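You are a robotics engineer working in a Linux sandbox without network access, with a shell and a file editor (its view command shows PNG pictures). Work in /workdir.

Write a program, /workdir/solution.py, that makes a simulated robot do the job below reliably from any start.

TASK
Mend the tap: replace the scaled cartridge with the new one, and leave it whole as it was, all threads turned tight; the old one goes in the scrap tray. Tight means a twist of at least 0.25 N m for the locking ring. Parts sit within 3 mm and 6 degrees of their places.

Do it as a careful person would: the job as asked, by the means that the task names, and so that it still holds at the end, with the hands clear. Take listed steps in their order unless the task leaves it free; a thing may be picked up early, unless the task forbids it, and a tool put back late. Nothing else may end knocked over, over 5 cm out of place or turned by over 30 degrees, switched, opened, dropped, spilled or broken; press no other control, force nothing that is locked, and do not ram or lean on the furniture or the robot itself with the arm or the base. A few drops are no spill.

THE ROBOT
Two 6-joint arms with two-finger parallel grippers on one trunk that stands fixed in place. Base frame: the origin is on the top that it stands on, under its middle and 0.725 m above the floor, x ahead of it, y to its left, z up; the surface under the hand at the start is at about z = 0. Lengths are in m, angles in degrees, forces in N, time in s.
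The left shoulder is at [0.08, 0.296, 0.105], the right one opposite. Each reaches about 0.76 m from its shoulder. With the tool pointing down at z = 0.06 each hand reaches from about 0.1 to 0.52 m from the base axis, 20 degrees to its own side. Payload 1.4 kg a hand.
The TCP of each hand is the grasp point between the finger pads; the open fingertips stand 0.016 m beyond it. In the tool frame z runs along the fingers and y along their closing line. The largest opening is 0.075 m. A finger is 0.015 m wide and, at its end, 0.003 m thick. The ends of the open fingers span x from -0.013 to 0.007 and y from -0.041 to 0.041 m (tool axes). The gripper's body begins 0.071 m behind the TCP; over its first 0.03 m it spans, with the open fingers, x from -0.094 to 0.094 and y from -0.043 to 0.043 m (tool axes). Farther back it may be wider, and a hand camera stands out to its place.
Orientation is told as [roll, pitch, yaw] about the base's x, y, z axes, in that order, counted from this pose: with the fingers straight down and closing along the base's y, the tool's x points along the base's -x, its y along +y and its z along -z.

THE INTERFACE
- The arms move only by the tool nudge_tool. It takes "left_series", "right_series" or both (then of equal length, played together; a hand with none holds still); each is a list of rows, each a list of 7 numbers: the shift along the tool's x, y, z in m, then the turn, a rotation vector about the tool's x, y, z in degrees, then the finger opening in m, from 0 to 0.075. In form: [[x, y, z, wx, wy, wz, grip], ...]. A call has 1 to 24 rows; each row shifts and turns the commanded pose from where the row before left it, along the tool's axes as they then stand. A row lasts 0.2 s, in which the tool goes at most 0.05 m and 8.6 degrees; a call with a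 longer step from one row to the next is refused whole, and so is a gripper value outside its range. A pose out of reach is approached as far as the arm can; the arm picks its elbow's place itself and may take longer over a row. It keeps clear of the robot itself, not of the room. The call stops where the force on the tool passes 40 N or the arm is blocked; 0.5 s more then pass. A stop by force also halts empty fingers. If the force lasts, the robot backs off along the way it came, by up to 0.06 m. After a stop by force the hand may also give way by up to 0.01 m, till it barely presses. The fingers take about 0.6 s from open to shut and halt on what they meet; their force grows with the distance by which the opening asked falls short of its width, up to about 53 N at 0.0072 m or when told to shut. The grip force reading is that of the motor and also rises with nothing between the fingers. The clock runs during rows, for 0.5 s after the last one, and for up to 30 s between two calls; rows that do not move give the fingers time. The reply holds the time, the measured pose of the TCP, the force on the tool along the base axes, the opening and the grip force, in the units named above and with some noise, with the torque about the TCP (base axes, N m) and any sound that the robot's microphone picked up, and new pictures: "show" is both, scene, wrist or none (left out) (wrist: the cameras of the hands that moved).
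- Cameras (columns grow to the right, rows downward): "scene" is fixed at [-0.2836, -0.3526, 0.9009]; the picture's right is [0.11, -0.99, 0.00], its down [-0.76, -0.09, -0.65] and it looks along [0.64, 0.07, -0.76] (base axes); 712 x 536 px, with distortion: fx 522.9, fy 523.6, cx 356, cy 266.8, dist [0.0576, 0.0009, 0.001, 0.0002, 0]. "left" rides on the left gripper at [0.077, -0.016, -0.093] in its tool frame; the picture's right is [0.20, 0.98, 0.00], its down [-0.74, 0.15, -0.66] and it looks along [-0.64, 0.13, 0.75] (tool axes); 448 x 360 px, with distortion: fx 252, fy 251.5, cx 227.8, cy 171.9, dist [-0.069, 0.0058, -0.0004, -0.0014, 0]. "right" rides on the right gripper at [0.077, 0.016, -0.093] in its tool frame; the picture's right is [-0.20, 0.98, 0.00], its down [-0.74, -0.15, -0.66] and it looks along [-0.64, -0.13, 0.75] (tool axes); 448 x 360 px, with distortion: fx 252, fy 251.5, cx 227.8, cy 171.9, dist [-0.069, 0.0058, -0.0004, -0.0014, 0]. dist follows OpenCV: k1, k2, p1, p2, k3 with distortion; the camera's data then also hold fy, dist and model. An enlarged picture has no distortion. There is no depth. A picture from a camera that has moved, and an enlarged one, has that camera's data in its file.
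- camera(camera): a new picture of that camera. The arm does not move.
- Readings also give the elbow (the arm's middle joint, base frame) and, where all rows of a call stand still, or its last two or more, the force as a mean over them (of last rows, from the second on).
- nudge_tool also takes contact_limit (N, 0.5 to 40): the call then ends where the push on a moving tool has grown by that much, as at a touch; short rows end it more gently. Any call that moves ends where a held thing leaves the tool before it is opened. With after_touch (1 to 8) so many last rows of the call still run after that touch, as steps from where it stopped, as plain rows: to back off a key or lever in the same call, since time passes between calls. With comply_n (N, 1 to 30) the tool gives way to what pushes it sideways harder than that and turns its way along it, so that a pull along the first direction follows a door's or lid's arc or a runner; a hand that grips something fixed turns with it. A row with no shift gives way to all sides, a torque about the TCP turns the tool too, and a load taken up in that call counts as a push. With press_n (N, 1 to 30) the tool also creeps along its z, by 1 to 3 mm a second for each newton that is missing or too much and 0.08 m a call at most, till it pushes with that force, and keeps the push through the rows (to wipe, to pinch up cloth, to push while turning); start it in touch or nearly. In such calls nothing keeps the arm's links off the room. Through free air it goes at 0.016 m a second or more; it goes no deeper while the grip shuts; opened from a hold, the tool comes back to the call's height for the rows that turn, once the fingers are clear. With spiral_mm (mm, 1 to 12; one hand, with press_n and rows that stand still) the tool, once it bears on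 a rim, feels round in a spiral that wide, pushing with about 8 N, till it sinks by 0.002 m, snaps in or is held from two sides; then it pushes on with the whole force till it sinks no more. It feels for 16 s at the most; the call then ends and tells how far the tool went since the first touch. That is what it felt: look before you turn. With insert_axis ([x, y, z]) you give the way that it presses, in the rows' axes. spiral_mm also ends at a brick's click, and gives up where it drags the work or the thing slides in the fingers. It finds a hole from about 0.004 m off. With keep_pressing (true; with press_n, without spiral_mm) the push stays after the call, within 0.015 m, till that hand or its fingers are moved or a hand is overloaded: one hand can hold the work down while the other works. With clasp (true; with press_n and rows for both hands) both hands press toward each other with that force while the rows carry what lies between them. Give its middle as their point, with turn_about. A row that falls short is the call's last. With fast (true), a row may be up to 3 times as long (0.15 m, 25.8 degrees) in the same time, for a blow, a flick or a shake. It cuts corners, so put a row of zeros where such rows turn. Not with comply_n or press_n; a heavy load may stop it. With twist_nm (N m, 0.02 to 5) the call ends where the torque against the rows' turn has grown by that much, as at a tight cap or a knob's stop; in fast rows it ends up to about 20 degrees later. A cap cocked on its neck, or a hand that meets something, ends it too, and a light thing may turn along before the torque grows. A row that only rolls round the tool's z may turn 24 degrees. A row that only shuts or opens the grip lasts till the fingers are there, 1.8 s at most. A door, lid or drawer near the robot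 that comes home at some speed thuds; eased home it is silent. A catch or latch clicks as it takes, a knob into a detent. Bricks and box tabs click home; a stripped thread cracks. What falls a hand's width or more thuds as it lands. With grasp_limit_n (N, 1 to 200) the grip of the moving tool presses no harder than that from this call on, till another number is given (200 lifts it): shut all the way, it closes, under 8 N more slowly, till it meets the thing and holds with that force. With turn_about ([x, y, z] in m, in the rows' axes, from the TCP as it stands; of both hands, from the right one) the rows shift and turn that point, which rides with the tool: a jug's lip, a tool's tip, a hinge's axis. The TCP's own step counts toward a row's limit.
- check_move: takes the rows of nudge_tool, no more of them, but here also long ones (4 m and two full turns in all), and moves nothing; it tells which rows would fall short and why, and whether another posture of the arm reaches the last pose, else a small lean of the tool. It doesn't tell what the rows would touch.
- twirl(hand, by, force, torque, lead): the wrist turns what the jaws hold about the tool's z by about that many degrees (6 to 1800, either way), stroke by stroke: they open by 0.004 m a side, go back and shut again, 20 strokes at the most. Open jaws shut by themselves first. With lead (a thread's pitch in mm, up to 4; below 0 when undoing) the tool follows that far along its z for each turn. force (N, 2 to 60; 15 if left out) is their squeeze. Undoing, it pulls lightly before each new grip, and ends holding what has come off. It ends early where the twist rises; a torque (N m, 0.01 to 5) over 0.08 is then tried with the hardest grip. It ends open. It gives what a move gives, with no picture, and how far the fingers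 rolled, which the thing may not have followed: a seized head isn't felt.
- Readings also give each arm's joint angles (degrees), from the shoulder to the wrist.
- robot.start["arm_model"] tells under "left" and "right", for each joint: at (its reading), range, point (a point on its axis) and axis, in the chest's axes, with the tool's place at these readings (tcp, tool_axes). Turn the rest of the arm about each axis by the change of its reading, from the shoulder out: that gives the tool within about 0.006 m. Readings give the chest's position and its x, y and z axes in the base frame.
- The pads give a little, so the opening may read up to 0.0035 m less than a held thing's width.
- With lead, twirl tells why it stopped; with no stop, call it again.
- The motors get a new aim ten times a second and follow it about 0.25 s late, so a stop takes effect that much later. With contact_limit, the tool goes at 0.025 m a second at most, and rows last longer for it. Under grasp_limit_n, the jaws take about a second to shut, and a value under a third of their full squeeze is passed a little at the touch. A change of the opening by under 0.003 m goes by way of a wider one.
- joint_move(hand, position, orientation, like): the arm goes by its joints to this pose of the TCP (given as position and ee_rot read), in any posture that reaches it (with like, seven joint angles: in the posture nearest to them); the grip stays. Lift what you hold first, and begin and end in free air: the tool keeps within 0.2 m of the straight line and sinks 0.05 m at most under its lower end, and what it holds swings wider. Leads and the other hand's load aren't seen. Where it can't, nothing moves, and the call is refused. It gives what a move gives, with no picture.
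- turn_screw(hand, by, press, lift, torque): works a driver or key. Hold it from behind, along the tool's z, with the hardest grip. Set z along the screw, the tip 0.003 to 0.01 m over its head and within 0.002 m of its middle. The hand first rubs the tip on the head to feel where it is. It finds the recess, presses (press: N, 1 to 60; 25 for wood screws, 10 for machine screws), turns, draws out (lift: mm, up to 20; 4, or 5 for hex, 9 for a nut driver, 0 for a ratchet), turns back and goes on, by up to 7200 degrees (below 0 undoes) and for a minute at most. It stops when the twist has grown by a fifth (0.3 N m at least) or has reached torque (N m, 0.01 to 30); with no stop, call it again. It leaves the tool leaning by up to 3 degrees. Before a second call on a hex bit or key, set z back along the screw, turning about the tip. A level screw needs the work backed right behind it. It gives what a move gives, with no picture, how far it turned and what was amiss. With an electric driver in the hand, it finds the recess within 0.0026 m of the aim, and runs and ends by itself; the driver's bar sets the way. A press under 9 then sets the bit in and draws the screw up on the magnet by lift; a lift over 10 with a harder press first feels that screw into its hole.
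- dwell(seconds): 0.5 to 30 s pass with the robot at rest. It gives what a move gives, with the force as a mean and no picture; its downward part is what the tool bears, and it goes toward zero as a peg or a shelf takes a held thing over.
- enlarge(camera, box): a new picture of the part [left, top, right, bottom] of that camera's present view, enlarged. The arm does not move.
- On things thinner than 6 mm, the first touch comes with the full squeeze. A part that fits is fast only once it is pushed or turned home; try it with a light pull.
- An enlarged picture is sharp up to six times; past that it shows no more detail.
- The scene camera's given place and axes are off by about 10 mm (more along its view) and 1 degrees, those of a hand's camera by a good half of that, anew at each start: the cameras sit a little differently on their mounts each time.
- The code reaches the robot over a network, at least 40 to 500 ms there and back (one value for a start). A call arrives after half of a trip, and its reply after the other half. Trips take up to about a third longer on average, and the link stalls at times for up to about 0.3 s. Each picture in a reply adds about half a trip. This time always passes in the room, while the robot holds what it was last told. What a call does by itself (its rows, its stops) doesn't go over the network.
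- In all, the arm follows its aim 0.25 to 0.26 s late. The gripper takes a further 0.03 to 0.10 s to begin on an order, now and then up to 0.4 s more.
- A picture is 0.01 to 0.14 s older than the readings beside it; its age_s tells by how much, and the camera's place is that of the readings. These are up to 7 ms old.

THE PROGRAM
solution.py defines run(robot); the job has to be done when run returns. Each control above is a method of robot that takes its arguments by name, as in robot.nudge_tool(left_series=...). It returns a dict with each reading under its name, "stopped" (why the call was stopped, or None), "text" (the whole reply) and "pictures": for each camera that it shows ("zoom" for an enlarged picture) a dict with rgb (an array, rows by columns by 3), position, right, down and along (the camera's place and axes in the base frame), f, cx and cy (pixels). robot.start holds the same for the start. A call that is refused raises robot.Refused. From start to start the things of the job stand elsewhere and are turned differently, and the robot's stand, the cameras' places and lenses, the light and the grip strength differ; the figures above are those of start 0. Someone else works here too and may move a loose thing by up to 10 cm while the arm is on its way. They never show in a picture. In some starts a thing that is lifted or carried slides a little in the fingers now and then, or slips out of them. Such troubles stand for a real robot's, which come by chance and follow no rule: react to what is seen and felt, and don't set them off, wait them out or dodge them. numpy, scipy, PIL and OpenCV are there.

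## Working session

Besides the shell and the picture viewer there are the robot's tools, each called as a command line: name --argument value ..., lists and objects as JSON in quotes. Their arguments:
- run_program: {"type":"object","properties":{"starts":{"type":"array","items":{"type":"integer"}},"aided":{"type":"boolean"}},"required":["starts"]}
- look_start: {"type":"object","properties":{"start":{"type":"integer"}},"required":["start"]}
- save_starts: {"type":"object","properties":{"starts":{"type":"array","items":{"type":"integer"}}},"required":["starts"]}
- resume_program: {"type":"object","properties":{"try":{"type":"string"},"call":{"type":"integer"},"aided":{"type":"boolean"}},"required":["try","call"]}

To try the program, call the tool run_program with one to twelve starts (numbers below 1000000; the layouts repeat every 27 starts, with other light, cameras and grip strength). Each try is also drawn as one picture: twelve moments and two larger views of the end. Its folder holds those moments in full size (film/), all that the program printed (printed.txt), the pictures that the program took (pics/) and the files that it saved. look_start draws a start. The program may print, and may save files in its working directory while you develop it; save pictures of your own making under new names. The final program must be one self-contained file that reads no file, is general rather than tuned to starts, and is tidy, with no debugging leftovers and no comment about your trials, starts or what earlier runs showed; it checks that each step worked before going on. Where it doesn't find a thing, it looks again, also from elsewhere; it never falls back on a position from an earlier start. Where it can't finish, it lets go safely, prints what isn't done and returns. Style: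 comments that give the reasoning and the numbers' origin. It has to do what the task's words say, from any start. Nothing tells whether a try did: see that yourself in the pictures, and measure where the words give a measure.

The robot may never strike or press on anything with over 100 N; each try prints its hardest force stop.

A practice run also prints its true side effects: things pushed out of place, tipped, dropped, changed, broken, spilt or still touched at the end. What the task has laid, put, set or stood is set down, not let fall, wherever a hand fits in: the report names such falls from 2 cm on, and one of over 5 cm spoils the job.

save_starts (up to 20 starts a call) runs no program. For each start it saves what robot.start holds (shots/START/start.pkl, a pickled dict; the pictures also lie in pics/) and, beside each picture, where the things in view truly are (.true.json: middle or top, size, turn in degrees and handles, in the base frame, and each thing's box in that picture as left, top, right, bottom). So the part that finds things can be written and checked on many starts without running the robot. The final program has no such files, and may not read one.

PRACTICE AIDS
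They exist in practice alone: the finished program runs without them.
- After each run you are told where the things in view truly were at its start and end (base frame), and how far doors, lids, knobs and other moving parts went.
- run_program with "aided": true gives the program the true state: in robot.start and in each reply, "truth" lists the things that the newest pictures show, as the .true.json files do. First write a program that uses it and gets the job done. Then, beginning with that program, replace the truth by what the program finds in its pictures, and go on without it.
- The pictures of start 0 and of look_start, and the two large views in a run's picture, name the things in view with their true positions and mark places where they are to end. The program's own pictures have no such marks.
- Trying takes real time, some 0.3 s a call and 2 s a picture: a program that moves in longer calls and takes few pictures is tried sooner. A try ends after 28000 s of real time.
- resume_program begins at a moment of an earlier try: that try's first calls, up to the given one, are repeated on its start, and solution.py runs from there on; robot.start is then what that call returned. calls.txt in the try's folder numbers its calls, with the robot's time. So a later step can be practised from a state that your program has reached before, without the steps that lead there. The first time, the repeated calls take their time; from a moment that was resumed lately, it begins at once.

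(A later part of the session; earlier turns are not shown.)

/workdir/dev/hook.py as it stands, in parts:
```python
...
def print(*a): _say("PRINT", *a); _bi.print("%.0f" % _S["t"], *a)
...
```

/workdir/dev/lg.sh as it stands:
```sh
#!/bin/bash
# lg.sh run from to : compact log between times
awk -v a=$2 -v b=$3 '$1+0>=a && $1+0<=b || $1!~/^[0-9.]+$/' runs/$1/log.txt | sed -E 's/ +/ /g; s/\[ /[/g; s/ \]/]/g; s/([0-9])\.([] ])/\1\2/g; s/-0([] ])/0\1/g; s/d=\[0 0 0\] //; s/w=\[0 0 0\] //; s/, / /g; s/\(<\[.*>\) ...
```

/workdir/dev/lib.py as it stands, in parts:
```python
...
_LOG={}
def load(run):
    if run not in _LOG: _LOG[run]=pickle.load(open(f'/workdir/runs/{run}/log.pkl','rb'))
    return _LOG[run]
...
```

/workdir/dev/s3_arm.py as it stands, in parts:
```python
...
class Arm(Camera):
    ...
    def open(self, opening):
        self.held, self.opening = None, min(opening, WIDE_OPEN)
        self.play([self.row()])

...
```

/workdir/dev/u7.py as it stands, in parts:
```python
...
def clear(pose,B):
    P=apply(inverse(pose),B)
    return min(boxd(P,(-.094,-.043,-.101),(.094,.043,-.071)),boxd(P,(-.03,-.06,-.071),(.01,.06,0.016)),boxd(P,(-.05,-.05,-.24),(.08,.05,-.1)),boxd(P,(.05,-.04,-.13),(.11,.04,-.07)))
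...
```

run_program --starts '[111,113,114,115,116,117,121,122,123,126,127,129]' --aided true

```text
start 111: the program ran to its end; ended at 740 s after 573 calls; force stops 0; side effects: none; picture: runs/018_start111/film.png
truly, at the start (base frame, m): new cartridge middle [0.15, -0.194, 0.033], turned -129.0 degrees; cover dome middle [0.075, -0.1, 0.07], turned 90.0 degrees; tap handle middle [0.103, -0.1, 0.103], turned 90.0 degrees; scrap tray top [0.274, 0.252, 0.004], turned 93.0 degrees; scrap tray middle [0.274, 0.252, 0.011], turned 93.0 degrees
truly, at the end (base frame, m): cover dome middle [0.075, -0.1, 0.07], turned 87.0 degrees; tap handle middle [0.103, -0.1, 0.103], turned 91.0 degrees; scaled cartridge middle [0.272, 0.254, 0.037], turned 122.0 degrees; scrap tray top [0.274, 0.252, 0.004], turned 93.0 degrees; scrap tray middle [0.274, 0.252, 0.011], turned 93.0 degrees
634 Trouble: the cover dome does not sit in its place.
740 The tap is mended.

start 113: the program ran to its end; ended at 523 s after 398 calls; force stops 0; side effects: none; picture: runs/018_start113/film.png
truly, at the start (base frame, m): new cartridge middle [0.125, -0.036, 0.033], turned 24.0 degrees; cover dome middle [0.301, -0.124, 0.07], turned -45.0 degrees; tap handle middle [0.281, -0.144, 0.103], turned -45.0 degrees; scrap tray top [0.387, -0.565, 0.004], turned -48.0 degrees; scrap tray middle [0.387, -0.565, 0.011], turned -48.0 degrees; leaflet middle [0.552, 0.031, 0.133], turned -49.0 degrees
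truly, at the end (base frame, m): cover dome middle [0.301, -0.124, 0.07], turned -45.0 degrees; tap handle middle [0.28, -0.144, 0.101], turned -45.0 degrees; scaled cartridge middle [0.389, -0.567, 0.037], turned -114.0 degrees; scrap tray top [0.387, -0.565, 0.004], turned -48.0 degrees; leaflet middle [0.552, 0.031, 0.133], turned -49.0 degrees; scrap tray middle [0.387, -0.565, 0.011], turned -48.0 degrees
523 The tap is mended.

start 114: the program ran to its end; ended at 626 s after 448 calls; force stops 0; side effects: none; picture: runs/018_start114/film.png
truly, at the start (base frame, m): new cartridge middle [0.24, 0.208, 0.033], turned -124.0 degrees; cover dome middle [0.275, -0.05, 0.07], turned -90.0 degrees; tap handle middle [0.247, -0.05, 0.103], turned -90.0 degrees; scrap tray middle [0.219, -0.418, 0.011], turned -95.0 degrees; leaflet middle [0.637, -0.059, 0.133], turned -79.0 degrees
truly, at the end (base frame, m): new cartridge middle [0.275, -0.049, 0.075], turned 174.0 degrees; locking ring middle [0.275, -0.05, 0.069], turned 10.0 degrees; cover dome middle [0.275, -0.05, 0.07], turned -81.0 degrees; tap handle middle [0.247, -0.05, 0.103], turned -90.0 degrees; scaled cartridge middle [0.217, -0.419, 0.037], turned -174.0 degrees; scrap tray top [0.219, -0.418, 0.004], turned -95.0 degrees; scrap tray middle [0.219, -0.418, 0.011], turned -95.0 degrees
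201 Trouble: the locking ring slipped.
626 The tap is mended.

start 115: the program ran to its end; ended at 625 s after 466 calls; force stops 0; side effects: none; picture: runs/018_start115/film.png
truly, at the start (base frame, m): new cartridge middle [0.355, 0.06, 0.033], turned -76.0 degrees; cover dome middle [0.371, -0.194, 0.07], turned -45.0 degrees; tap handle middle [0.351, -0.214, 0.103], turned -45.0 degrees; scrap tray middle [0.525, -0.513, 0.011], turned -35.0 degrees; leaflet middle [0.699, -0.034, 0.133], turned -52.0 degrees
truly, at the end (base frame, m): cover dome middle [0.371, -0.194, 0.07], turned -41.0 degrees; tap handle middle [0.352, -0.214, 0.103], turned -45.0 degrees; scaled cartridge middle [0.527, -0.516, 0.037], turned -101.0 degrees; scrap tray middle [0.525, -0.513, 0.011], turned -35.0 degrees
208 Trouble: the locking ring slipped.
581 Trouble: the handle does not sit in its place.
624 The tap is mended.

start 116: the program ran to its end; ended at 637 s after 437 calls; force stops 0; side effects: none; picture: runs/018_start116/film.png
truly, at the start (base frame, m): new cartridge middle [0.178, -0.032, 0.033], turned 139.0 degrees; cover dome middle [0.301, -0.124, 0.07], turned -45.0 degrees; tap handle middle [0.281, -0.144, 0.103], turned -45.0 degrees; scrap tray top [0.473, -0.542, 0.004], turned -96.0 degrees; scrap tray middle [0.473, -0.542, 0.011], turned -96.0 degrees; leaflet middle [0.567, 0.166, 0.133], turned -51.0 degrees
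truly, at the end (base frame, m): cover dome middle [0.301, -0.124, 0.07], turned -49.0 degrees; tap handle middle [0.28, -0.143, 0.103], turned -47.0 degrees; scaled cartridge middle [0.468, -0.538, 0.037], turned -102.0 degrees; scrap tray top [0.473, -0.542, 0.004], turned -96.0 degrees; leaflet middle [0.567, 0.166, 0.133], turned -51.0 degrees; scrap tray middle [0.473, -0.542, 0.011], turned -96.0 degrees
636 The tap is mended.

start 117: the program ran to its end; ended at 531 s after 391 calls; force stops 0; side effects: none; picture: runs/018_start117/film.png
truly, at the start (base frame, m): new cartridge middle [0.267, -0.116, 0.033], turned -36.0 degrees; cover dome middle [0.336, -0.23, 0.07], turned -45.0 degrees; tap handle middle [0.316, -0.25, 0.103], turned -45.0 degrees; scrap tray top [0.456, -0.585, 0.004], turned -92.0 degrees; scrap tray middle [0.456, -0.585, 0.011], turned -92.0 degrees; leaflet middle [0.626, -0.086, 0.133], turned -59.0 degrees
truly, at the end (base frame, m): cover dome middle [0.336, -0.23, 0.07], turned -38.0 degrees; tap handle middle [0.316, -0.25, 0.103], turned -45.0 degrees; scaled cartridge middle [0.458, -0.587, 0.037], turned -94.0 degrees; scrap tray top [0.456, -0.585, 0.004], turned -92.0 degrees; scrap tray middle [0.456, -0.585, 0.011], turned -92.0 degrees; leaflet middle [0.626, -0.086, 0.133], turned -59.0 degrees
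531 The tap is mended.

start 121: the program ran to its end; ended at 594 s after 412 calls; force stops 0; side effects: none; picture: runs/018_start121/film.png
truly, at the start (base frame, m): new cartridge middle [0.085, -0.085, 0.033], turned -166.0 degrees; cover dome middle [0.301, -0.124, 0.07], turned -45.0 degrees; tap handle middle [0.281, -0.144, 0.103], turned -45.0 degrees; scrap tray top [0.458, -0.574, 0.004], turned -29.0 degrees; leaflet middle [0.513, 0.096, 0.133], turned -38.0 degrees; scrap tray middle [0.458, -0.574, 0.011], turned -29.0 degrees
truly, at the end (base frame, m): cover dome middle [0.301, -0.124, 0.07], turned -44.0 degrees; tap handle middle [0.281, -0.144, 0.103], turned -45.0 degrees; scaled cartridge middle [0.456, -0.575, 0.037], turned 144.0 degrees; scrap tray top [0.458, -0.574, 0.004], turned -29.0 degrees; leaflet middle [0.513, 0.096, 0.133], turned -38.0 degrees; scrap tray middle [0.458, -0.574, 0.011], turned -29.0 degrees
594 The tap is mended.

start 122: the program ran to its end; ended at 527 s after 375 calls; force stops 0; side effects: none; picture: runs/018_start122/film.png
truly, at the start (base frame, m): new cartridge middle [0.214, 0.045, 0.033], turned -168.0 degrees; cover dome middle [0.265, -0.088, 0.07], turned -45.0 degrees; tap handle middle [0.245, -0.108, 0.103], turned -45.0 degrees; scrap tray top [0.483, -0.479, 0.004], turned -83.0 degrees; scrap tray middle [0.483, -0.479, 0.011], turned -83.0 degrees; leaflet middle [0.477, 0.116, 0.133], turned -48.0 degrees
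truly, at the end (base frame, m): cover dome middle [0.265, -0.088, 0.07], turned -45.0 degrees; tap handle middle [0.245, -0.109, 0.101], turned -46.0 degrees; scaled cartridge middle [0.497, -0.489, 0.037], turned -114.0 degrees; leaflet middle [0.477, 0.116, 0.133], turned -48.0 degrees; scrap tray middle [0.483, -0.479, 0.011], turned -83.0 degrees
527 The tap is mended.

start 123: the program ran to its end; ended at 569 s after 416 calls; force stops 0; side effects: none; picture: runs/018_start123/film.png
truly, at the start (base frame, m): new cartridge middle [0.105, -0.055, 0.033], turned -169.0 degrees; cover dome middle [0.301, -0.194, 0.07], turned -45.0 degrees; tap handle middle [0.281, -0.214, 0.103], turned -45.0 degrees; scrap tray top [0.466, -0.649, 0.004], turned -59.0 degrees; leaflet middle [0.571, -0.065, 0.133], turned -36.0 degrees; scrap tray middle [0.466, -0.649, 0.011], turned -59.0 degrees
truly, at the end (base frame, m): cover dome middle [0.301, -0.194, 0.07], turned -48.0 degrees; tap handle middle [0.281, -0.214, 0.103], turned -45.0 degrees; scaled cartridge middle [0.46, -0.638, 0.037], turned -119.0 degrees; scrap tray top [0.466, -0.649, 0.004], turned -59.0 degrees; leaflet middle [0.571, -0.065, 0.133], turned -36.0 degrees; scrap tray middle [0.466, -0.649, 0.011], turned -59.0 degrees
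256 Trouble: the new cartridge is not where it was.
569 The tap is mended.

start 126: the program ran to its end; ended at 752 s after 539 calls; force stops 1, the hardest at 40 N; side effects: none; picture: runs/018_start126/film.png
truly, at the start (base frame, m): new cartridge middle [0.362, 0.307, 0.033], turned 7.0 degrees; cover dome middle [0.275, -0.05, 0.07], turned -90.0 degrees; tap handle middle [0.247, -0.05, 0.103], turned -90.0 degrees; scrap tray top [0.215, -0.495, 0.004], turned -123.0 degrees; scrap tray middle [0.215, -0.495, 0.011], turned -123.0 degrees; leaflet middle [0.59, 0.041, 0.133], turned -91.0 degrees
truly, at the end (base frame, m): new cartridge middle [0.275, -0.05, 0.075], turned -111.0 degrees; locking ring middle [0.275, -0.05, 0.069], turned -153.0 degrees; cover dome middle [0.275, -0.05, 0.07], turned -91.0 degrees; tap handle middle [0.247, -0.05, 0.103], turned -90.0 degrees; scaled cartridge middle [0.215, -0.495, 0.037], turned 169.0 degrees; scrap tray top [0.215, -0.495, 0.004], turned -123.0 degrees; scrap tray middle [0.215, -0.495, 0.011], turned -123.0 degrees; leaflet middle [0.59, 0.041, 0.133], turned -91.0 degrees
356 Trouble: the new cartridge slipped.
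648 Trouble: the right hand was stopped: stopped in row 1 (right hand): the force on the tool passed its limit at 40 N (the readings are from after the stop); the commanded pose is now the measured one.
752 The tap is mended.

start 127: the program ran to its end; ended at 972 s after 775 calls; force stops 0; side effects: none; picture: runs/018_start127/film.png
truly, at the start (base frame, m): new cartridge middle [0.149, 0.017, 0.033], turned -60.0 degrees; cover dome middle [0.301, -0.124, 0.07], turned -45.0 degrees; tap handle middle [0.281, -0.144, 0.103], turned -45.0 degrees; scrap tray top [0.421, -0.56, 0.004], turned -42.0 degrees; scrap tray middle [0.421, -0.56, 0.011], turned -42.0 degrees; leaflet middle [0.621, 0.017, 0.133], turned -35.0 degrees
truly, at the end (base frame, m): cover dome middle [0.301, -0.124, 0.07], turned 147.0 degrees; tap handle middle [0.281, -0.144, 0.103], turned -45.0 degrees; scaled cartridge middle [0.427, -0.569, 0.037], turned -117.0 degrees; scrap tray top [0.42, -0.565, 0.004], turned -39.0 degrees; scrap tray middle [0.42, -0.565, 0.011], turned -39.0 degrees; leaflet middle [0.621, 0.017, 0.133], turned -35.0 degrees
67 Trouble: the cover dome slipped.
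548 Trouble: the cover dome slipped.
870 Trouble: the cover dome slipped.
972 The tap is mended.

start 129: the program ran to its end; ended at 531 s after 390 calls; force stops 0; side effects: none; picture: runs/018_start129/film.png
truly, at the start (base frame, m): new cartridge middle [0.083, -0.108, 0.033], turned 66.0 degrees; cover dome middle [0.23, -0.124, 0.07], turned -45.0 degrees; tap handle middle [0.21, -0.144, 0.103], turned -45.0 degrees; scrap tray top [0.282, -0.492, 0.004], turned -22.0 degrees; scrap tray middle [0.282, -0.492, 0.011], turned -22.0 degrees; leaflet middle [0.505, 0.116, 0.133], turned -39.0 degrees
truly, at the end (base frame, m): cover dome middle [0.23, -0.124, 0.07], turned -54.0 degrees; tap handle middle [0.21, -0.143, 0.103], turned -45.0 degrees; scaled cartridge middle [0.282, -0.494, 0.037], turned -131.0 degrees; scrap tray top [0.282, -0.492, 0.004], turned -22.0 degrees; scrap tray middle [0.282, -0.492, 0.011], turned -22.0 degrees; leaflet middle [0.505, 0.116, 0.133], turned -39.0 degrees
531 The tap is mended.
```

```bash
cd /workdir; for s in 113 122 115; do echo == $s; grep -n "PUT_ON handle" runs/018_start$s/log.txt | head -2; done; dev/lg.sh 018_start113 490 530 190 | tail -32
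```

```text
== 113
773: 496.7  PUT_ON handle
== 122
740: 503.5  PUT_ON handle
== 115
845: 561.3  PUT_ON handle
928: 602.9  PUT_ON handle
 500.8 fit v105 handle 0.70/66 [0 0.4 -0.1][0.6 0 0.3] -> <[302.2 -127 132.9][-0.5 1 -44.2]>
 500.8 seek v105 handle 0.69/65 [0 0.2 0][0.5 0 0.1] -> <[302.1 -127.2 133][-0.6 1 -44.3]>
 500.8 seek v106 1.00/66 [-1.4 -1.4 -0.8][-0.1 0.2 0.1] -> <[294.9 -127.8 1.4][-1.4 1.8 -44.4]>
 503.6 #382 r 2r d=[2.1 -0.2 15.7] w=[-0.5 1.1 0.2] g=0 -> p=[301.3 -128.1 139.6] e=[1.3 2.5 30.4] F=[0.4 0.1 -0.5] Tz=-0.04 o=42.9
 504.5 #383 r 1r d=[1.3 0.2 2] w=[0.1 -0.1 0.1] g=0 -> p=[300.7 -129.3 135.7] e=[1.3 2.8 30.4] F=[1.2 1.1 -0.3] Tz=0.0 o=42.9
 505.3 #384 r 1r d=[0.3 1 -1.9] w=[0.1 -0.4 0.1] g=0 -> p=[299.5 -128.1 136.1] e=[1.3 2.5 30.5] F=[-0.5 -1.1 -1.6] Tz=0.05 o=42.9
 506.1 #385 r 1r d=[-0.1 -0.7 -1.6] w=[0.1 -0.1 0.2] g=0 -> p=[299.9 -128.8 136.3] e=[1.3 2.5 30.4] F=[0.5 0.7 -2.2] Tz=-0.02 o=42.9
 506.1 settled put_on tol 1.5 over -1.4 miss 1.4
 506.1 fit v107 handle 0.75/71 [0.1 -0.1 0.3][0 0.1 -0.2] -> <[299.4 -128.6 116.2][-1.5 2 -44.6]>
 506.1 seek v107 handle 0.76/72 [0.1 -0.1 0.3][0 0.1 -0.2] -> <[299.4 -128.6 116.2][-1.5 2 -44.6]>
 506.1 seek v108 1.00/63 [-0.3 0.8 -0.3][0.2 0.2 0.1] -> <[295.3 -127 1.1][-1.3 2 -44.3]>
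 509.4 #388 r 1r d=[-0.8 0.1 4.2] w=[-0.1 -0.2 -0.3] g=0 -> p=[301.3 -128.3 134.5] e=[1.5 2.0 30.2] F=[-0.1 0.5 -1.8] Tz=0.03 o=42.9
 510.2 #389 r 1r d=[0.8 0.4 2.4] w=[0.1 0.3 -0.5] g=0 -> p=[300 -127.9 133.2] e=[1.4 2.0 30.6] F=[2.2 2.1 0.4] Tz=0.02 o=42.9
 511.0 #390 r 1r d=[-0.1 -0.5 1.1] w=[0 0.3 -0.1] g=0 -> p=[299.1 -127.9 131.1] e=[1.4 2.2 30.7] F=[-1.6 -0.8 -2.5] Tz=0.02 o=42.9
 511.8 #391 r 1r d=[-0.8 -0.9 -1] w=[-0.1 0.1 0] g=0 -> p=[299.6 -129.1 131.2] e=[1.4 2.3 30.6] F=[0.4 -0.2 -0.8] Tz=-0.01 o=42.9
 511.8 settled put_on tol 0.5 over -0.9 miss 1.4
 511.8 PRESS [-40.8 9.2 -999.1] 0.034 9
 513.5 #392 r 5r d=[-0.2 0.1 19] g=0 cl9 -> p=[300.9 -128.2 113.3] e=[1.6 1.8 30.8] F=[0.6 0.7 -1.3] Tz=0.0 o=42.9
 515.0 #393 r 5r d=[2 0.4 19] w=[0.2 0.5 0.2] g=0 cl9 -> p=[301.1 -127.1 110.8] e=[1.6 0.4 30.8] F=[-1.1 -1.3 -1.7] Tz=0.01 o=42.9 heard: snap STOP5
 516.6 #394 r 5r d=[3.1 -0.3 19] w=[0.2 1.9 0.2] g=0 cl9 -> p=[300.8 -126.5 110.8] e=[1.5 0.2 31.0] F=[-1.0 -1.5 -1.0] Tz=0.01 o=42.9 STOP5
 516.6 LET_GO right
 517.6 #395 r 1r g=58 -> p=[300.9 -126.4 110.8] e=[1.5 0.2 31.0] F=[0.3 -0.3 -0.1] Tz=0.01 o=58.2 heard: pop
 518.8 #396 r 3r d=[-0.9 -0.1 -32.7] g=58 -> p=[301.6 -127 142.6] e=[1.6 0.0 30.9] F=[-1.2 -1.0 -0.6] Tz=0.03 o=58.2
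 518.8 SEE_ON_TAP handle
 518.8 seek v109 1.00/73 [0.2 0.3 0.7][-0.3 -0.4 0] -> <[295.7 -127 1.8][-1.6 1.6 -44.3]>
 518.8 seek v109 seated 0.55/60 [0.3 0.5 -12.7][0 0.1 11.1] -> <[299.8 -126.9 90][-1.6 1.6 -45.2]>
 518.8 = <[0.4 0.4 88.3][0 0.1 -0.9]>
 518.8 WITHDRAW
 518.8 LOOKOUT right 0
 523.1 #398 r 11r d=[115 -120.8 -45.5] w=[8 -14.3 30] g=58 -> p=[242.7 -298.4 167.6] e=[-0.2 -13.6 0.1] F=[1.2 0.6 1.3] Tz=0.02 o=58.2
 523.1 CALIBRATE
 523.1 PRINT The tap is mended.
```

```bash
cd /workdir; python3 - <<'E'
exec(open('/workdir/dev/lib.py').read())
import os
for run in sorted(os.listdir('/workdir/runs')):
    if run[:3] not in ('016','018'): continue
    _LOG.clear();V=load(run)['views']
    T=[e['truth'].get('tap handle') for e in V[-3:] if e['truth']]
    t=T[-1] if T else None
    if t: print(run,t['centre'],t.get('tilt'),t['foot_top_z'],t['yaw'])
E
grep -h "settled" runs/018_*/log.txt | awk '{k=$3" "$5; n[k]++; if($7>m[k])m[k]=$7; if($9>x[k])x[k]=$9} END{for(k in n)print k,n[k],"maxover",m[k],"maxmiss",x[k]}' | sort
```

```text
016_start27 [0.281, -0.144, 0.103] 0 [0.089, 0.116] -45.0
016_start28 [0.245, -0.179, 0.103] 0 [0.089, 0.116] -45.0
016_start29 [0.247, -0.15, 0.103] 0 [0.089, 0.116] -90.0
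016_start30 [0.289, -0.126, 0.013] 0 [0.0, 0.027] 113.0
016_start31 [0.351, -0.214, 0.103] 0 [0.089, 0.116] -45.0
016_start37 [0.247, 0.15, 0.103] 0 [0.089, 0.116] -90.0
016_start38 [0.153, -0.15, 0.103] 0 [0.089, 0.116] 90.0
016_start39 [0.144, 0.139, 0.103] 0 [0.089, 0.116] 45.0
016_start43 [0.21, -0.214, 0.103] 0 [0.089, 0.116] -45.0
016_start51 [0.247, -0.05, 0.103] 0 [0.089, 0.116] -90.0
016_start52 [0.21, -0.073, 0.103] 0 [0.089, 0.116] -45.0
016_start53 [0.351, -0.215, 0.103] 1 [0.09, 0.117] -45.0
018_start111 [0.103, -0.1, 0.103] 0 [0.089, 0.116] 91.0
018_start113 [0.28, -0.144, 0.101] 4 [0.085, 0.118] -45.0
018_start114 [0.247, -0.05, 0.103] 0 [0.089, 0.116] -90.0
018_start115 [0.352, -0.214, 0.103] 0 [0.089, 0.116] -45.0
018_start116 [0.28, -0.143, 0.103] 1 [0.09, 0.117] -47.0
018_start117 [0.316, -0.25, 0.103] 0 [0.089, 0.116] -45.0
018_start121 [0.281, -0.144, 0.103] 0 [0.089, 0.116] -45.0
018_start122 [0.245, -0.109, 0.101] 3 [0.085, 0.117] -46.0
018_start123 [0.281, -0.214, 0.103] 0 [0.089, 0.116] -45.0
018_start126 [0.247, -0.05, 0.103] 0 [0.089, 0.116] -90.0
018_start127 [0.281, -0.144, 0.103] 0 [0.089, 0.116] -45.0
018_start129 [0.21, -0.143, 0.103] 0 [0.089, 0.116] -45.0
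let_go 5.0 6 maxover 2.2 maxmiss 4.9
lift_off 5.0 4 maxover 1.2 maxmiss 2.4
pick_up 1.0 206 maxover 2.6 maxmiss 4.5
pick_up 3.0 115 maxover 3.0 maxmiss 3.3
pick_up 5.0 84 maxover 2.0 maxmiss 4.7
put_on 0.5 57 maxover 1.9 maxmiss 2.2
put_on 1.0 26 maxover 1.0 maxmiss 2.5
put_on 1.5 51 maxover 1.3 maxmiss 1.9
recover 5.0 1 maxover 1.2 maxmiss 1.5
regrip_ring 1.5 164 maxover 2.8 maxmiss 2.8
set_down 2.0 58 maxover 9.0 maxmiss 9.2
```

```bash
cd /workdir; for f in runs/01[5678]_*/log.txt; do echo -n "$(echo $f | cut -d/ -f2): "; awk '/PUT_ON (cover|handle)/{printf " | %s:", $3; on=1} /PUT_ON (new|lock)/{on=0} on&&/LET_GO/{printf " L"} on&&/FETCH/{printf " F"} on&&/heard/{s=$0; sub(/.*heard: /,"",s); sub(/ stop.*/,"",s); printf " %s", s}' $f; echo; done | grep "|"
```

```text
015_start12:  | cover: snap L F | handle: snap L F pop | handle: snap L F F F F
015_start13:  | cover: snap L F | handle: snap L
015_start15:  | cover: snap L F | handle: snap L
015_start17:  | cover: snap L F | handle: snap L
015_start18:  | cover: snap L F F F F F F
015_start20:  | cover: snap L F | handle: snap L
015_start22:  | cover: snap L F | handle: snap L
015_start23:  | cover: snap L F | handle: snap L
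015_start24:  | cover: snap L F | handle: L F F | handle: L F | handle: L F | handle: L F | handle: L
015_start6:  | cover: snap L F | handle: snap L
015_start8:  | cover: snap L F | handle: snap L
016_start27:  | cover: snap L F | handle: snap L
016_start28:  | cover: snap L F | handle: snap L
016_start29:  | cover: snap L F | handle: snap L
016_start31:  | cover: snap L F | handle: snap L
016_start37:  | cover: snap L F | handle: snap L
016_start38:  | cover: snap L F | handle: snap L
016_start39:  | cover: snap L F | handle: snap L
016_start43:  | cover: snap L F | handle: snap L
016_start51:  | cover: snap L F | handle: snap L
016_start52:  | cover: snap L F | handle: snap L
016_start53:  | cover: snap L F | handle: snap L pop
017_start33:  | cover: snap L F F | handle: L F | handle: L F | handle: L
017_start40:  | cover: snap L F | handle: snap L
017_start45:  | cover: snap L F | handle: snap L
017_start57:  | cover: snap L F | handle: snap L
018_start111:  | cover: snap L F pop | cover: snap L F | handle: snap L
018_start113:  | cover: snap L F | handle: snap L pop
018_start114:  | cover: snap L F | handle: snap L
018_start115:  | cover: snap L F | handle: snap L F pop | handle: snap L
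018_start116:  | cover: snap L F | handle: snap pop L
018_start117:  | cover: snap L F | handle: snap L
018_start121:  | cover: snap L F | handle: snap L
018_start122:  | cover: snap L F | handle: snap L pop
018_start123:  | cover: snap L F | handle: snap L
018_start126:  | cover: snap L F pop | cover: snap L F | handle: snap L
018_start127:  | cover: F L L L L L L thud F | cover: snap L F | handle: snap L
018_start129:  | cover: snap L F | handle: snap L
```

```bash
cd /workdir; for r in 016_start53 018_start116 018_start122 018_start117 018_start121; do echo == $r; dev/lg.sh $r 0 9999 175 | awk '/PUT_ON handle/{on=1} on' | grep -E "#|PRESS" | awk '/PRESS/{p=1} p' | head -7; done; echo; dev/lg.sh 018_start111 605 636 180 | awk '/PRESS/{p=1} p'
```

```text
== 016_start53
 570.4 PRESS [2.8 -15.8 -999.9] 0.034 9
 572.1 #380 r 5r d=[0.3 0 19] g=0 cl9 -> p=[371.2 -194.2 115.7] e=[-1.1 -0.4 14.8] F=[1.8 0.5 0.2] Tz=-0.02 o=43.0
 574.1 #381 r 5r d=[-0.8 -0.1 19] w=[-0.1 -0.3 0] g=0 cl9 -> p=[371.5 -194.5 112.4] e=[-1.2 -1.4 14.8] F=[-0.5 -0.3 -0.2] Tz=0.05 o=42.8 heard: snap STOP5
 575.8 #382 r 5r d=[-0.4 0.2 19] w=[-0.2 0.7 0] g=0 cl9 -> p=[371.4 -194.8 112.3] e=[-1.2 -1.2 14.8] F=[-3.9 -1.4 -2.1] Tz=0.05 o=42.8 STOP5
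 577.0 #383 r 1r g=58 -> p=[372.3 -194.5 112.3] e=[-0.9 -0.7 15.1] F=[1.9 0.6 0.7] Tz=-0.04 o=58.1 heard: pop
 578.4 #384 r 3r d=[0 0 -30.4] g=58 -> p=[369.4 -193.7 141.8] e=[-0.9 -0.5 15.3] F=[-1.4 -1.5 -1.5] Tz=0.06 o=58.1
 583.3 #386 r 10r d=[143.8 -69 -51.3] w=[2.3 -13.6 15] g=58 -> p=[240.6 -298 165.3] e=[0.2 -13.7 -0.1] F=[2.1 0.1 2.5] Tz=0.04 o=58.1
== 018_start116
 602.1 PRESS [-49.7 -46.6 -997.7] 0.034 9
 604.1 #413 r 5r d=[0 -0.2 19] g=0 cl9 -> p=[301.1 -138.5 132.5] e=[-0.1 2.7 29.8] F=[-0.8 0.0 -0.3] Tz=0.0 o=43.2 STOP5
 605.7 #414 r 5r d=[-0.9 0.6 19] w=[0.1 1.1 -0.1] g=0 cl9 -> p=[299.5 -139.8 132.6] e=[-0.2 3.4 29.9] F=[-3.2 -1.4 -0.6] Tz=0.01 o=43.2 STOP4
 606.9 #415 r 2r d=[-0.1 0.1 -7.7] g=0 -> p=[301.1 -138.6 137.7] e=[-0.3 4.4 29.9] F=[-0.9 0.5 -1.7] Tz=-0.01 o=43.2
 610.3 #418 r 1r d=[-1.8 2.2 -0.7] w=[0.4 0.2 0] g=0 -> p=[302 -137 138.7] e=[-0.3 4.3 30.0] F=[-1.4 -0.9 -2.1] Tz=0.0 o=43.2
 611.2 #419 r 1r d=[-0.3 1.3 0.5] w=[0.4 0.3 0.1] g=0 -> p=[300.9 -135.2 138.3] e=[-0.4 4.7 30.0] F=[-0.3 -0.4 -2.0] Tz=0.04 o=43.2
 612.2 #420 r 1r d=[-0.3 -0.8 0.1] w=[0.3 -0.1 0.1] g=0 -> p=[302 -135.8 138] e=[-0.7 5.0 29.8] F=[0.5 0.4 -0.7] Tz=-0.02 o=43.2
== 018_start122
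 515.3 PRESS [-5 -20.2 -999.8] 0.034 9
 517.0 #369 r 5r d=[0 -0.1 19] g=0 cl9 -> p=[266.8 -93.6 119.8] e=[-0.4 0.8 45.9] F=[0.7 1.2 0.0] Tz=-0.02 o=43.7
 518.7 #370 r 5r d=[1.1 0.1 19] w=[-0.1 0.1 0] g=0 cl9 -> p=[266.7 -93.3 116.1] e=[-0.4 -0.8 45.9] F=[-1.3 -2.1 -2.5] Tz=-0.03 o=43.7 heard: snap STOP5
 520.3 #371 r 5r d=[1.6 -0.2 19] w=[-0.1 1.7 0] g=0 cl9 -> p=[267 -93.3 115.9] e=[-0.4 -0.5 45.9] F=[-0.5 -1.6 -0.8] Tz=-0.03 o=43.7 STOP4
 521.3 #372 r 1r g=58 -> p=[266.6 -92.9 115.6] e=[-0.4 0.4 46.0] F=[-0.3 -0.7 -1.4] Tz=-0.04 o=57.6 heard: pop
 522.6 #373 r 3r d=[-0.3 0.1 -27.6] g=58 -> p=[266.6 -92.8 142.2] e=[-0.4 0.5 46.0] F=[-1.0 -2.0 -1.5] Tz=0.01 o=57.6
 527.4 #375 r 12r d=[120.1 -139.6 -45.5] w=[9.2 -14.4 45.1] g=58 -> p=[240.5 -298.1 167] e=[-0.2 -13.6 -0.2] F=[0.1 1.3 0.6] Tz=-0.04 o=57.6
== 018_start117
 520.1 PRESS [-29 37.5 -998.9] 0.034 9
 521.8 #385 r 5r d=[0.2 0.1 19] g=0 cl9 -> p=[334.6 -226.9 117.5] e=[1.7 0.4 15.2] F=[1.0 -0.2 0.0] Tz=0.01 o=43.0
 523.4 #386 r 5r d=[0.5 1.1 19] w=[-0.4 -0.1 0.1] g=0 cl9 -> p=[334 -227.6 110.6] e=[1.5 0.1 15.3] F=[-2.9 -2.2 -3.1] Tz=0.0 o=43.0 heard: snap STOP5
 524.7 #387 r 5r d=[-0.1 2 19] w=[-0.6 0.2 0.2] g=0 cl9 -> p=[334.3 -228.1 110.5] e=[1.6 -0.2 15.2] F=[-0.9 0.2 -0.9] Tz=-0.03 o=43.0 STOP3
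 525.8 #388 r 1r g=58 -> p=[333.4 -226.5 110.3] e=[2.2 0.0 15.1] F=[-1.4 -0.5 -2.0] Tz=-0.01 o=57.9
 527.0 #389 r 3r d=[-0.6 -0.2 -32.2] g=58 -> p=[334.2 -227.6 142.8] e=[2.2 0.0 15.1] F=[-4.5 -1.1 -1.7] Tz=-0.07 o=57.9
 531.0 #391 r 7r d=[103.6 -45.3 -43.2] w=[5.9 -14 14.5] g=58 -> p=[241.4 -299.4 165.6] e=[0.1 -14.4 0.4] F=[1.4 0.2 1.1] Tz=-0.05 o=57.9
== 018_start121
 582.1 PRESS [-23.2 51.4 -998.4] 0.034 9
 583.8 #406 r 5r d=[-0.2 0 19] g=0 cl9 -> p=[298.5 -119.7 115.2] e=[2.9 -0.1 45.3] F=[2.7 1.0 0.6] Tz=0.0 o=43.7
 585.3 #407 r 5r d=[-1.9 1.4 19] w=[-0.1 -0.4 0] g=0 cl9 -> p=[298 -119.7 112.9] e=[2.6 -0.5 45.5] F=[-0.7 -0.8 -1.0] Tz=-0.03 o=43.7 heard: snap STOP4
 586.6 #408 r 5r d=[-2.2 1.2 19] w=[-0.4 0 0.2] g=0 cl9 -> p=[297.9 -119.6 112.9] e=[2.6 -0.5 45.5] F=[0.6 -0.8 0.5] Tz=0.0 o=43.7 STOP3
 587.7 #409 r 1r g=58 -> p=[298 -118.5 112.5] e=[2.8 -0.7 45.5] F=[0.3 0.4 0.1] Tz=0.0 o=58.6
 589.1 #410 r 3r d=[0.3 -0.1 -30.8] g=58 -> p=[297.7 -120.7 141.7] e=[2.9 -0.6 45.4] F=[-3.8 -1.9 -1.7] Tz=-0.02 o=58.6
 594.0 #412 r 12r d=[129.3 -97.5 -46.3] w=[12.3 -12.7 44.3] g=58 -> p=[239.6 -297.5 166] e=[0.2 -13.6 0.2] F=[2.1 0.4 2.0] Tz=0.02 o=58.6

 615.8 PRESS [47.2 77.1 -995.9] 0.0442 9
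 617.6 #472 r 5r d=[0 -0.1 19] g=0 cl9 -> p=[67 -82.5 111.2] e=[2.7 -4.6 32.6] F=[0.2 0.0 0.5] Tz=0.01 o=55.6 STOP5
 619.1 #473 r 5r d=[0 -0.7 19] w=[0.2 0 0.1] g=0 cl9 -> p=[66.8 -83.7 111.4] e=[2.8 -4.6 32.6] F=[-0.3 -1.9 0.3] Tz=0.05 o=55.6 STOP4
 619.1 LIFT_OFF 0.088
 620.2 #474 r 2r d=[0 0.1 -5.5] g=0 -> p=[67.1 -83.2 114.5] e=[2.7 -4.5 32.5] F=[1.2 -0.6 -0.9] Tz=-0.03 o=55.6
 620.2 fit v122 dome 0.91/83 [-0.3 -0.1 0][-0.3 0.9 0] -> <[68.4 -81 90.9][3.6 -2.9 17.4]>
 620.2 seek v122 dome 0.92/84 [-0.3 -0.1 0.1][-0.3 0.9 0] -> <[68.3 -81.1 91][3.6 -2.9 17.4]>
 620.2 seek v123 0.79/116 [-0.9 0.5 0.2][-0.1 0.2 0] -> <[71.5 -75.4 5.7][-3 -4.1 92.8]>
 623.9 #477 r 1r d=[1.7 0.2 0.4] w=[0.7 -0.9 -0.2] g=0 -> p=[65.8 -82.7 114.6] e=[2.1 -5.3 32.6] F=[0.7 0.3 0.0] Tz=0.03 o=55.6
 624.8 #478 r 1r d=[0.8 -0.9 0.5] w=[0.1 -0.1 -0.1] g=0 -> p=[65.5 -83 115] e=[2.2 -5.3 32.6] F=[1.4 2.1 2.1] Tz=0.05 o=55.6
 625.7 #479 r 1r d=[0.5 -0.8 1] w=[0.2 -0.1 -0.1] g=0 -> p=[65.5 -84.4 114] e=[1.9 -5.4 32.7] F=[0.6 0.9 0.7] Tz=-0.01 o=55.6
 626.6 #480 r 1r d=[-0.4 0.4 0.1] w=[-0.1 0 0] g=0 -> p=[65.5 -84.4 114] e=[1.9 -5.4 32.7] F=[0.1 0.1 -0.8] Tz=0.02 o=55.6
 626.6 settled put_on tol 0.5 over 0.0 miss 0.5
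 626.6 PRESS [49.1 74.2 -996] 0.0442 9
 628.2 #481 r 5r d=[0.2 0.1 19] g=0 cl9 -> p=[65.8 -83.1 96.4] e=[2.0 -5.5 32.6] F=[0.5 0.6 1.3] Tz=0.02 o=55.6
 630.0 #482 r 5r d=[-0.2 -0.3 19] w=[0.1 0.1 -0.1] g=0 cl9 -> p=[65.6 -82.8 81.1] e=[2.0 -5.2 33.0] F=[0.5 -0.4 2.8] Tz=-0.07 o=55.6 heard: snap
 631.4 #483 r 5r d=[-1.5 -0.1 19] w=[0.1 -0.2 0.3] g=0 cl9 -> p=[65.7 -83.1 81.2] e=[2.2 -4.9 33.0] F=[-0.3 -0.6 -0.7] Tz=0.03 o=55.6 STOP4
 631.4 LET_GO right
 632.3 #484 r 1r g=71 -> p=[67.2 -83 81] e=[1.7 -5.6 32.9] F=[0.8 0.4 -0.4] Tz=0.01 o=70.8
 633.8 #485 r 4r d=[-0.6 -0.2 -38.5] g=71 -> p=[65.6 -85.3 117.2] e=[1.4 -5.3 33.0] F=[-0.3 0.0 -2.2] Tz=0.04 o=70.8
 633.8 SEE_ON_TAP cover dome
 633.8 seek v124 0.92/126 [0.5 0.5 0.2][0.9 0.1 0.1] -> <[70.9 -75 5.9][-2.1 -4 92.9]>
 633.8 seek v124 seated 0.44/21 [0 -0.2 -13.1][0 0.1 0] -> <[69.4 -78.7 57.5][-2.1 -3.9 92.9]>
 633.8 seek v124 seated 0.42/23 [1.6 5.7 -18.5][-19.7 -19.1 1.2] -> <[60.6 -78.3 70][-14.6 -22.9 95.6]>
 633.8 PRINT Trouble: the cover dome does not sit in its place.
 633.8 RECOVER cover dome
```

```bash
cd /workdir; dev/lg.sh 018_start115 570 600 180 | awk '/PRESS/{p=1} p' | head -24; echo; dev/lg.sh 018_start116 612 640 175 | grep -E "#|PRESS"; echo; dev/lg.sh 018_start126 625 660 185 | awk '/PRESS/{p=1} p'
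```

```text
 574.5 PRESS [-7 -3.3 -1000] 0.034 9
 576.2 #420 r 5r d=[0.8 -0.2 19] g=0 cl9 -> p=[373.3 -195.4 112] e=[0.4 -2.0 16.1] F=[1.5 0.9 2.0] Tz=-0.02 o=43.2
 577.8 #421 r 5r d=[1.4 0.1 19] w=[0 -0.1 -0.1] g=0 cl9 -> p=[373.1 -194.5 110.7] e=[0.5 -2.7 16.3] F=[-1.5 -1.4 -0.8] Tz=0.0 o=43.2 heard: snap STOP5
 579.1 #422 r 5r d=[1.6 -0.9 18.9] w=[0.1 0.6 0.1] g=0 cl9 -> p=[373 -194.4 110.7] e=[0.4 -2.8 16.3] F=[-1.5 -0.2 -0.7] Tz=0.04 o=43.2 STOP3
 579.1 LET_GO right
 580.1 #423 r 1r g=58 -> p=[372.2 -195 111] e=[0.4 -2.2 16.3] F=[-0.8 -0.3 0.3] Tz=0.02 o=58.2
 581.3 #424 r 3r d=[-1.5 0.3 -32.2] g=58 -> p=[372.6 -194.6 142.5] e=[0.4 -2.2 16.4] F=[-4.1 -1.1 -2.3] Tz=-0.01 o=58.2
 581.3 SEE_ON_TAP handle
 581.3 seek v125 1.00/34 [-0.5 0.8 -1.8][0.2 0.1 0.1] -> <[371.6 -194.7 -1.6][-0.2 0.2 -44.8]>
 581.3 seek v125 seated 0.83/86 [-0.1 -0.1 -9][-0.5 0 12.2] -> <[372 -194.7 90.4][-0.7 0.3 -44.6]>
 581.3 = <[-0.1 0 92][-0.5 0 0.2]>
 581.3 PRINT Trouble: the handle does not sit in its place.
 581.3 RECOVER handle
 581.3 HOVER right [371.6 -194.7 -1.6]
 584.4 #427 r 4r d=[59.2 -2 -33.1] w=[0 -7.8 -2.3] g=58 -> p=[316.3 -213.4 165.5] e=[0.1 -9.2 18.0] F=[1.3 -0.3 0.3] Tz=-0.07 o=58.2
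 584.4 CALIBRATE
 584.4 SEE_ON_TAP handle
 584.4 seek v127 0.96/64 [0.7 0.4 -0.5][0.4 0.5 0.2] -> <[372.3 -194.9 -2.1][0.1 0.7 -44.6]>
 584.4 seek v127 seated 0.74/81 [-1 0.5 -9.4][-0.6 -0.3 11.9] -> <[372.8 -194.8 89.5][-0.5 0.4 -44.7]>
 584.4 = <[-0.9 0.7 91.6][-0.6 -0.3 -0.1]>
 584.4 REFIT handle
 584.4 FETCH right handle .
 584.4 CHOOSE right handle <[372.8 -194.8 89.5][-0.5 0.4 -44.7]> 
 584.4 CHOOSE right handle <[373 -195.8 86.9][0.1 0.7 -47.6]> (<[0 0 22][-180 0 -120]>)

 612.2 #420 r 1r d=[-0.3 -0.8 0.1] w=[0.3 -0.1 0.1] g=0 -> p=[302 -135.8 138] e=[-0.7 5.0 29.8] F=[0.5 0.4 -0.7] Tz=-0.02 o=43.2
 613.1 #421 r 1r d=[0.4 0.2 -0.2] w=[0 -0.4 -0.1] g=0 -> p=[302.2 -134.5 137.3] e=[-0.7 4.8 29.9] F=[1.5 1.1 -0.3] Tz=0.03 o=43.2
 613.1 PRESS [-51.7 -55.4 -997.1] 0.034 9
 615.0 #422 r 5r d=[-0.2 -0.2 19] g=0 cl9 -> p=[301.2 -135.7 133.1] e=[-0.6 3.8 29.8] F=[-0.4 -0.2 -1.3] Tz=0.0 o=43.2 STOP5
 616.5 #423 r 5r d=[-1.2 0.2 19] w=[0.1 1 -0.1] g=0 cl9 -> p=[300.8 -135.5 133.1] e=[-0.7 4.0 29.9] F=[-0.1 -0.5 1.5] Tz=-0.01 o=43.2 STOP4
 617.6 #424 r 2r d=[0 0.1 -8.1] g=0 -> p=[301.1 -135 136.8] e=[-0.9 5.0 29.9] F=[-3.6 -2.8 -3.4] Tz=0.0 o=43.2
 621.2 #427 r 1r d=[1 -1 -0.4] w=[-0.8 -0.6 -0.5] g=0 -> p=[302.3 -136.1 136.9] e=[-0.5 4.7 30.3] F=[3.3 2.7 0.4] Tz=-0.06 o=43.2
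 622.2 #428 r 1r d=[1.5 0.6 -0.3] w=[-0.4 -0.3 -0.1] g=0 -> p=[299.3 -136.7 137.4] e=[-0.2 4.1 30.3] F=[0.5 1.6 -0.4] Tz=-0.03 o=43.2
 623.2 #429 r 1r d=[-1.5 -0.4 0] w=[-0.1 0.3 -0.1] g=0 -> p=[299 -136.7 137.5] e=[0.1 4.3 30.9] F=[-2.4 -1.7 -3.0] Tz=0.04 o=43.2
 624.1 #430 r 1r d=[-1.7 -0.6 0.1] w=[0.2 0.1 0.5] g=0 -> p=[301.1 -136.2 137.2] e=[0.1 4.2 30.5] F=[-2.7 -0.5 -3.0] Tz=0.04 o=43.2
 624.1 PRESS [-52.9 -45.9 -997.5] 0.034 9
 625.9 #431 r 5r d=[-0.1 -0.3 19] g=0 cl9 -> p=[304 -134.3 119.4] e=[-0.1 3.5 30.6] F=[2.1 -0.2 1.0] Tz=0.03 o=43.2
 627.5 #432 r 5r d=[4.7 -0.6 19] w=[-0.2 0.7 0.1] g=0 cl9 -> p=[305.1 -134.3 114.7] e=[-0.2 2.7 30.3] F=[-1.4 0.6 0.3] Tz=0.02 o=43.1 heard: snap STOP4
 629.2 #433 r 5r d=[6.2 -0.1 18.9] w=[-0.3 1.5 -0.2] g=0 cl9 -> p=[305.3 -134.1 114.2] e=[-0.1 1.6 30.3] F=[-0.6 -0.6 -1.1] Tz=0.0 o=43.1 heard: pop STOP5
 630.4 #434 r 1r g=58 -> p=[305.3 -134 114.2] e=[-0.1 1.6 30.3] F=[-0.3 -0.4 0.4] Tz=0.01 o=58.0
 631.7 #435 r 3r d=[-1.3 0.4 -31.3] g=58 -> p=[307 -132.8 145.2] e=[-0.1 1.7 30.3] F=[-3.1 -1.7 -2.1] Tz=-0.02 o=58.0
 636.5 #437 r 11r d=[117.6 -114.6 -43] w=[6.2 -15.9 29.6] g=58 -> p=[239.9 -299.5 167.1] e=[-0.1 -13.7 -0.1] F=[0.9 0.6 1.1] Tz=-0.02 o=58.0

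 633.5 PRESS [16.1 24.6 -999.6] 0.0442 9
 635.2 #444 r 5r d=[-0.1 0 19] g=0 cl9 -> p=[274.5 -48.7 107.6] e=[1.1 -1.0 19.0] F=[0.9 1.0 0.4] Tz=-0.04 o=56.4 STOP5
 636.7 #445 r 5r d=[-1.1 1.6 19] w=[0 0.1 -0.2] g=0 cl9 -> p=[274.1 -47 106.4] e=[1.4 -1.4 19.0] F=[-0.7 -1.4 -2.7] Tz=0.0 o=56.4 STOP4
 638.6 #446 r 5r d=[-0.9 -0.2 19] w=[0.3 0.5 -0.2] g=0 cl9 -> p=[273.6 -45.9 89.7] e=[1.1 0.0 19.4] F=[1.7 0.9 0.6] Tz=0.0 o=56.4
 640.5 #447 r 5r d=[-1.7 -1 19] w=[0 -0.9 0.2] g=0 cl9 -> p=[273.5 -46.2 81.7] e=[1.7 -0.5 19.2] F=[-0.5 0.8 2.0] Tz=0.01 o=56.4 STOP5
 642.1 #448 r 5r d=[-2 -0.8 19] w=[0.6 -0.4 0] g=0 cl9 -> p=[272.9 -45.7 81.9] e=[1.6 -0.7 19.4] F=[3.1 2.3 2.7] Tz=0.05 o=56.4 STOP4
 642.1 PRESS [16.1 24.6 -999.6] 0.01 20
 644.4 #449 r 8r d=[-0.3 -0.3 30] g=0 cl20 -> p=[272.5 -45.2 75.2] e=[2.0 -1.6 19.2] F=[2.1 1.8 16.4] Tz=-0.01 o=56.4 heard: snap
 646.8 #450 r 8r d=[-0.4 -0.9 30] w=[0.4 0.9 -0.2] g=0 cl20 -> p=[273.4 -45.6 61.2] e=[2.1 -1.6 19.2] F=[-0.1 -1.1 19.5] Tz=-0.07 o=57.0
 646.8 = False
 646.8 LET_GO right
 647.8 #451 r 1r g=71 -> p=[272.7 -45.2 45.4] e=[2.1 -0.5 19.1] F=[0.8 1.2 0.1] Tz=0.02 o=71.7 stops so far: 1 the hardest at 40 N STOP1
 647.8 PRINT Trouble: the right hand was stopped: STOP1
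 647.8 RECOVER cover dome
 648.7 #452 r 1r g=71 -> p=[273.4 -44.7 45.3] e=[2.2 -0.7 19.1] F=[1.4 1.2 0.9] Tz=0.03 o=71.7 stops so far: 1 the hardest at 40 N
 650.5 #453 r 5r d=[-0.7 2.3 -60] g=71 -> p=[272.7 -45.8 99.5] e=[1.9 -0.2 19.1] F=[-0.6 -2.1 -1.8] Tz=-0.05 o=71.7 stops so far: 1 the hardest at 40 N
 651.4 #454 r 1r d=[-1 1 -5.8] w=[-0.3 -0.5 0] g=71 -> p=[272.5 -45 106.5] e=[2.0 -0.2 19.1] F=[-0.6 -1.4 -0.6] Tz=-0.01 o=71.7 stops so far: 1 the hardest at 40 N
 651.4 settled recover tol 5.0 over 1.2 miss 1.5
 651.4 HOVER right [276.6 -44 2.7]
 654.0 #456 r 8r d=[44.7 -27.9 -68.2] w=[-3.1 -8.4 -30.8] g=71 -> p=[238.5 -90.1 165.2] e=[0.1 -10.8 49.2] F=[0.0 -1.9 -0.8] Tz=-0.01 o=71.7 stops so far: 1 the hardest at 40 N
 654.0 CALIBRATE
 654.0 SEE_ON_TAP cover dome
 654.0 seek v134 0.95/101 [-5.4 0.3 1.2][0.6 -0.6 0.1] -> <[276.5 -38.7 4.1][1.6 0.7 -86]>
 654.0 seek v134 seated 0.74/32 [0.2 0.2 -12.3][-0.1 0.1 0] -> <[275.3 -39.7 56.5][1.5 0.9 -86]>
 654.0 = <[0.2 0.2 52.5][-0.1 0.1 0]>
 654.0 REFIT cover dome
 654.0 FETCH right cover dome .
 654.0 CHOOSE right cover dome <[275.3 -39.7 56.5][1.5 0.9 -86]> 
 654.0 = <[0 0 24][180 0 -75]>
 654.0 PICK_UP right cover dome <[0 0 24][180 0 -75]>
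 658.1 #460 r 1r g=72 -> p=[238.5 -90 165.3] e=[0.1 -10.8 49.2] F=[0.1 -1.3 -0.4] Tz=0.02 o=71.7 stops so far: 1 the hardest at 40 N
```

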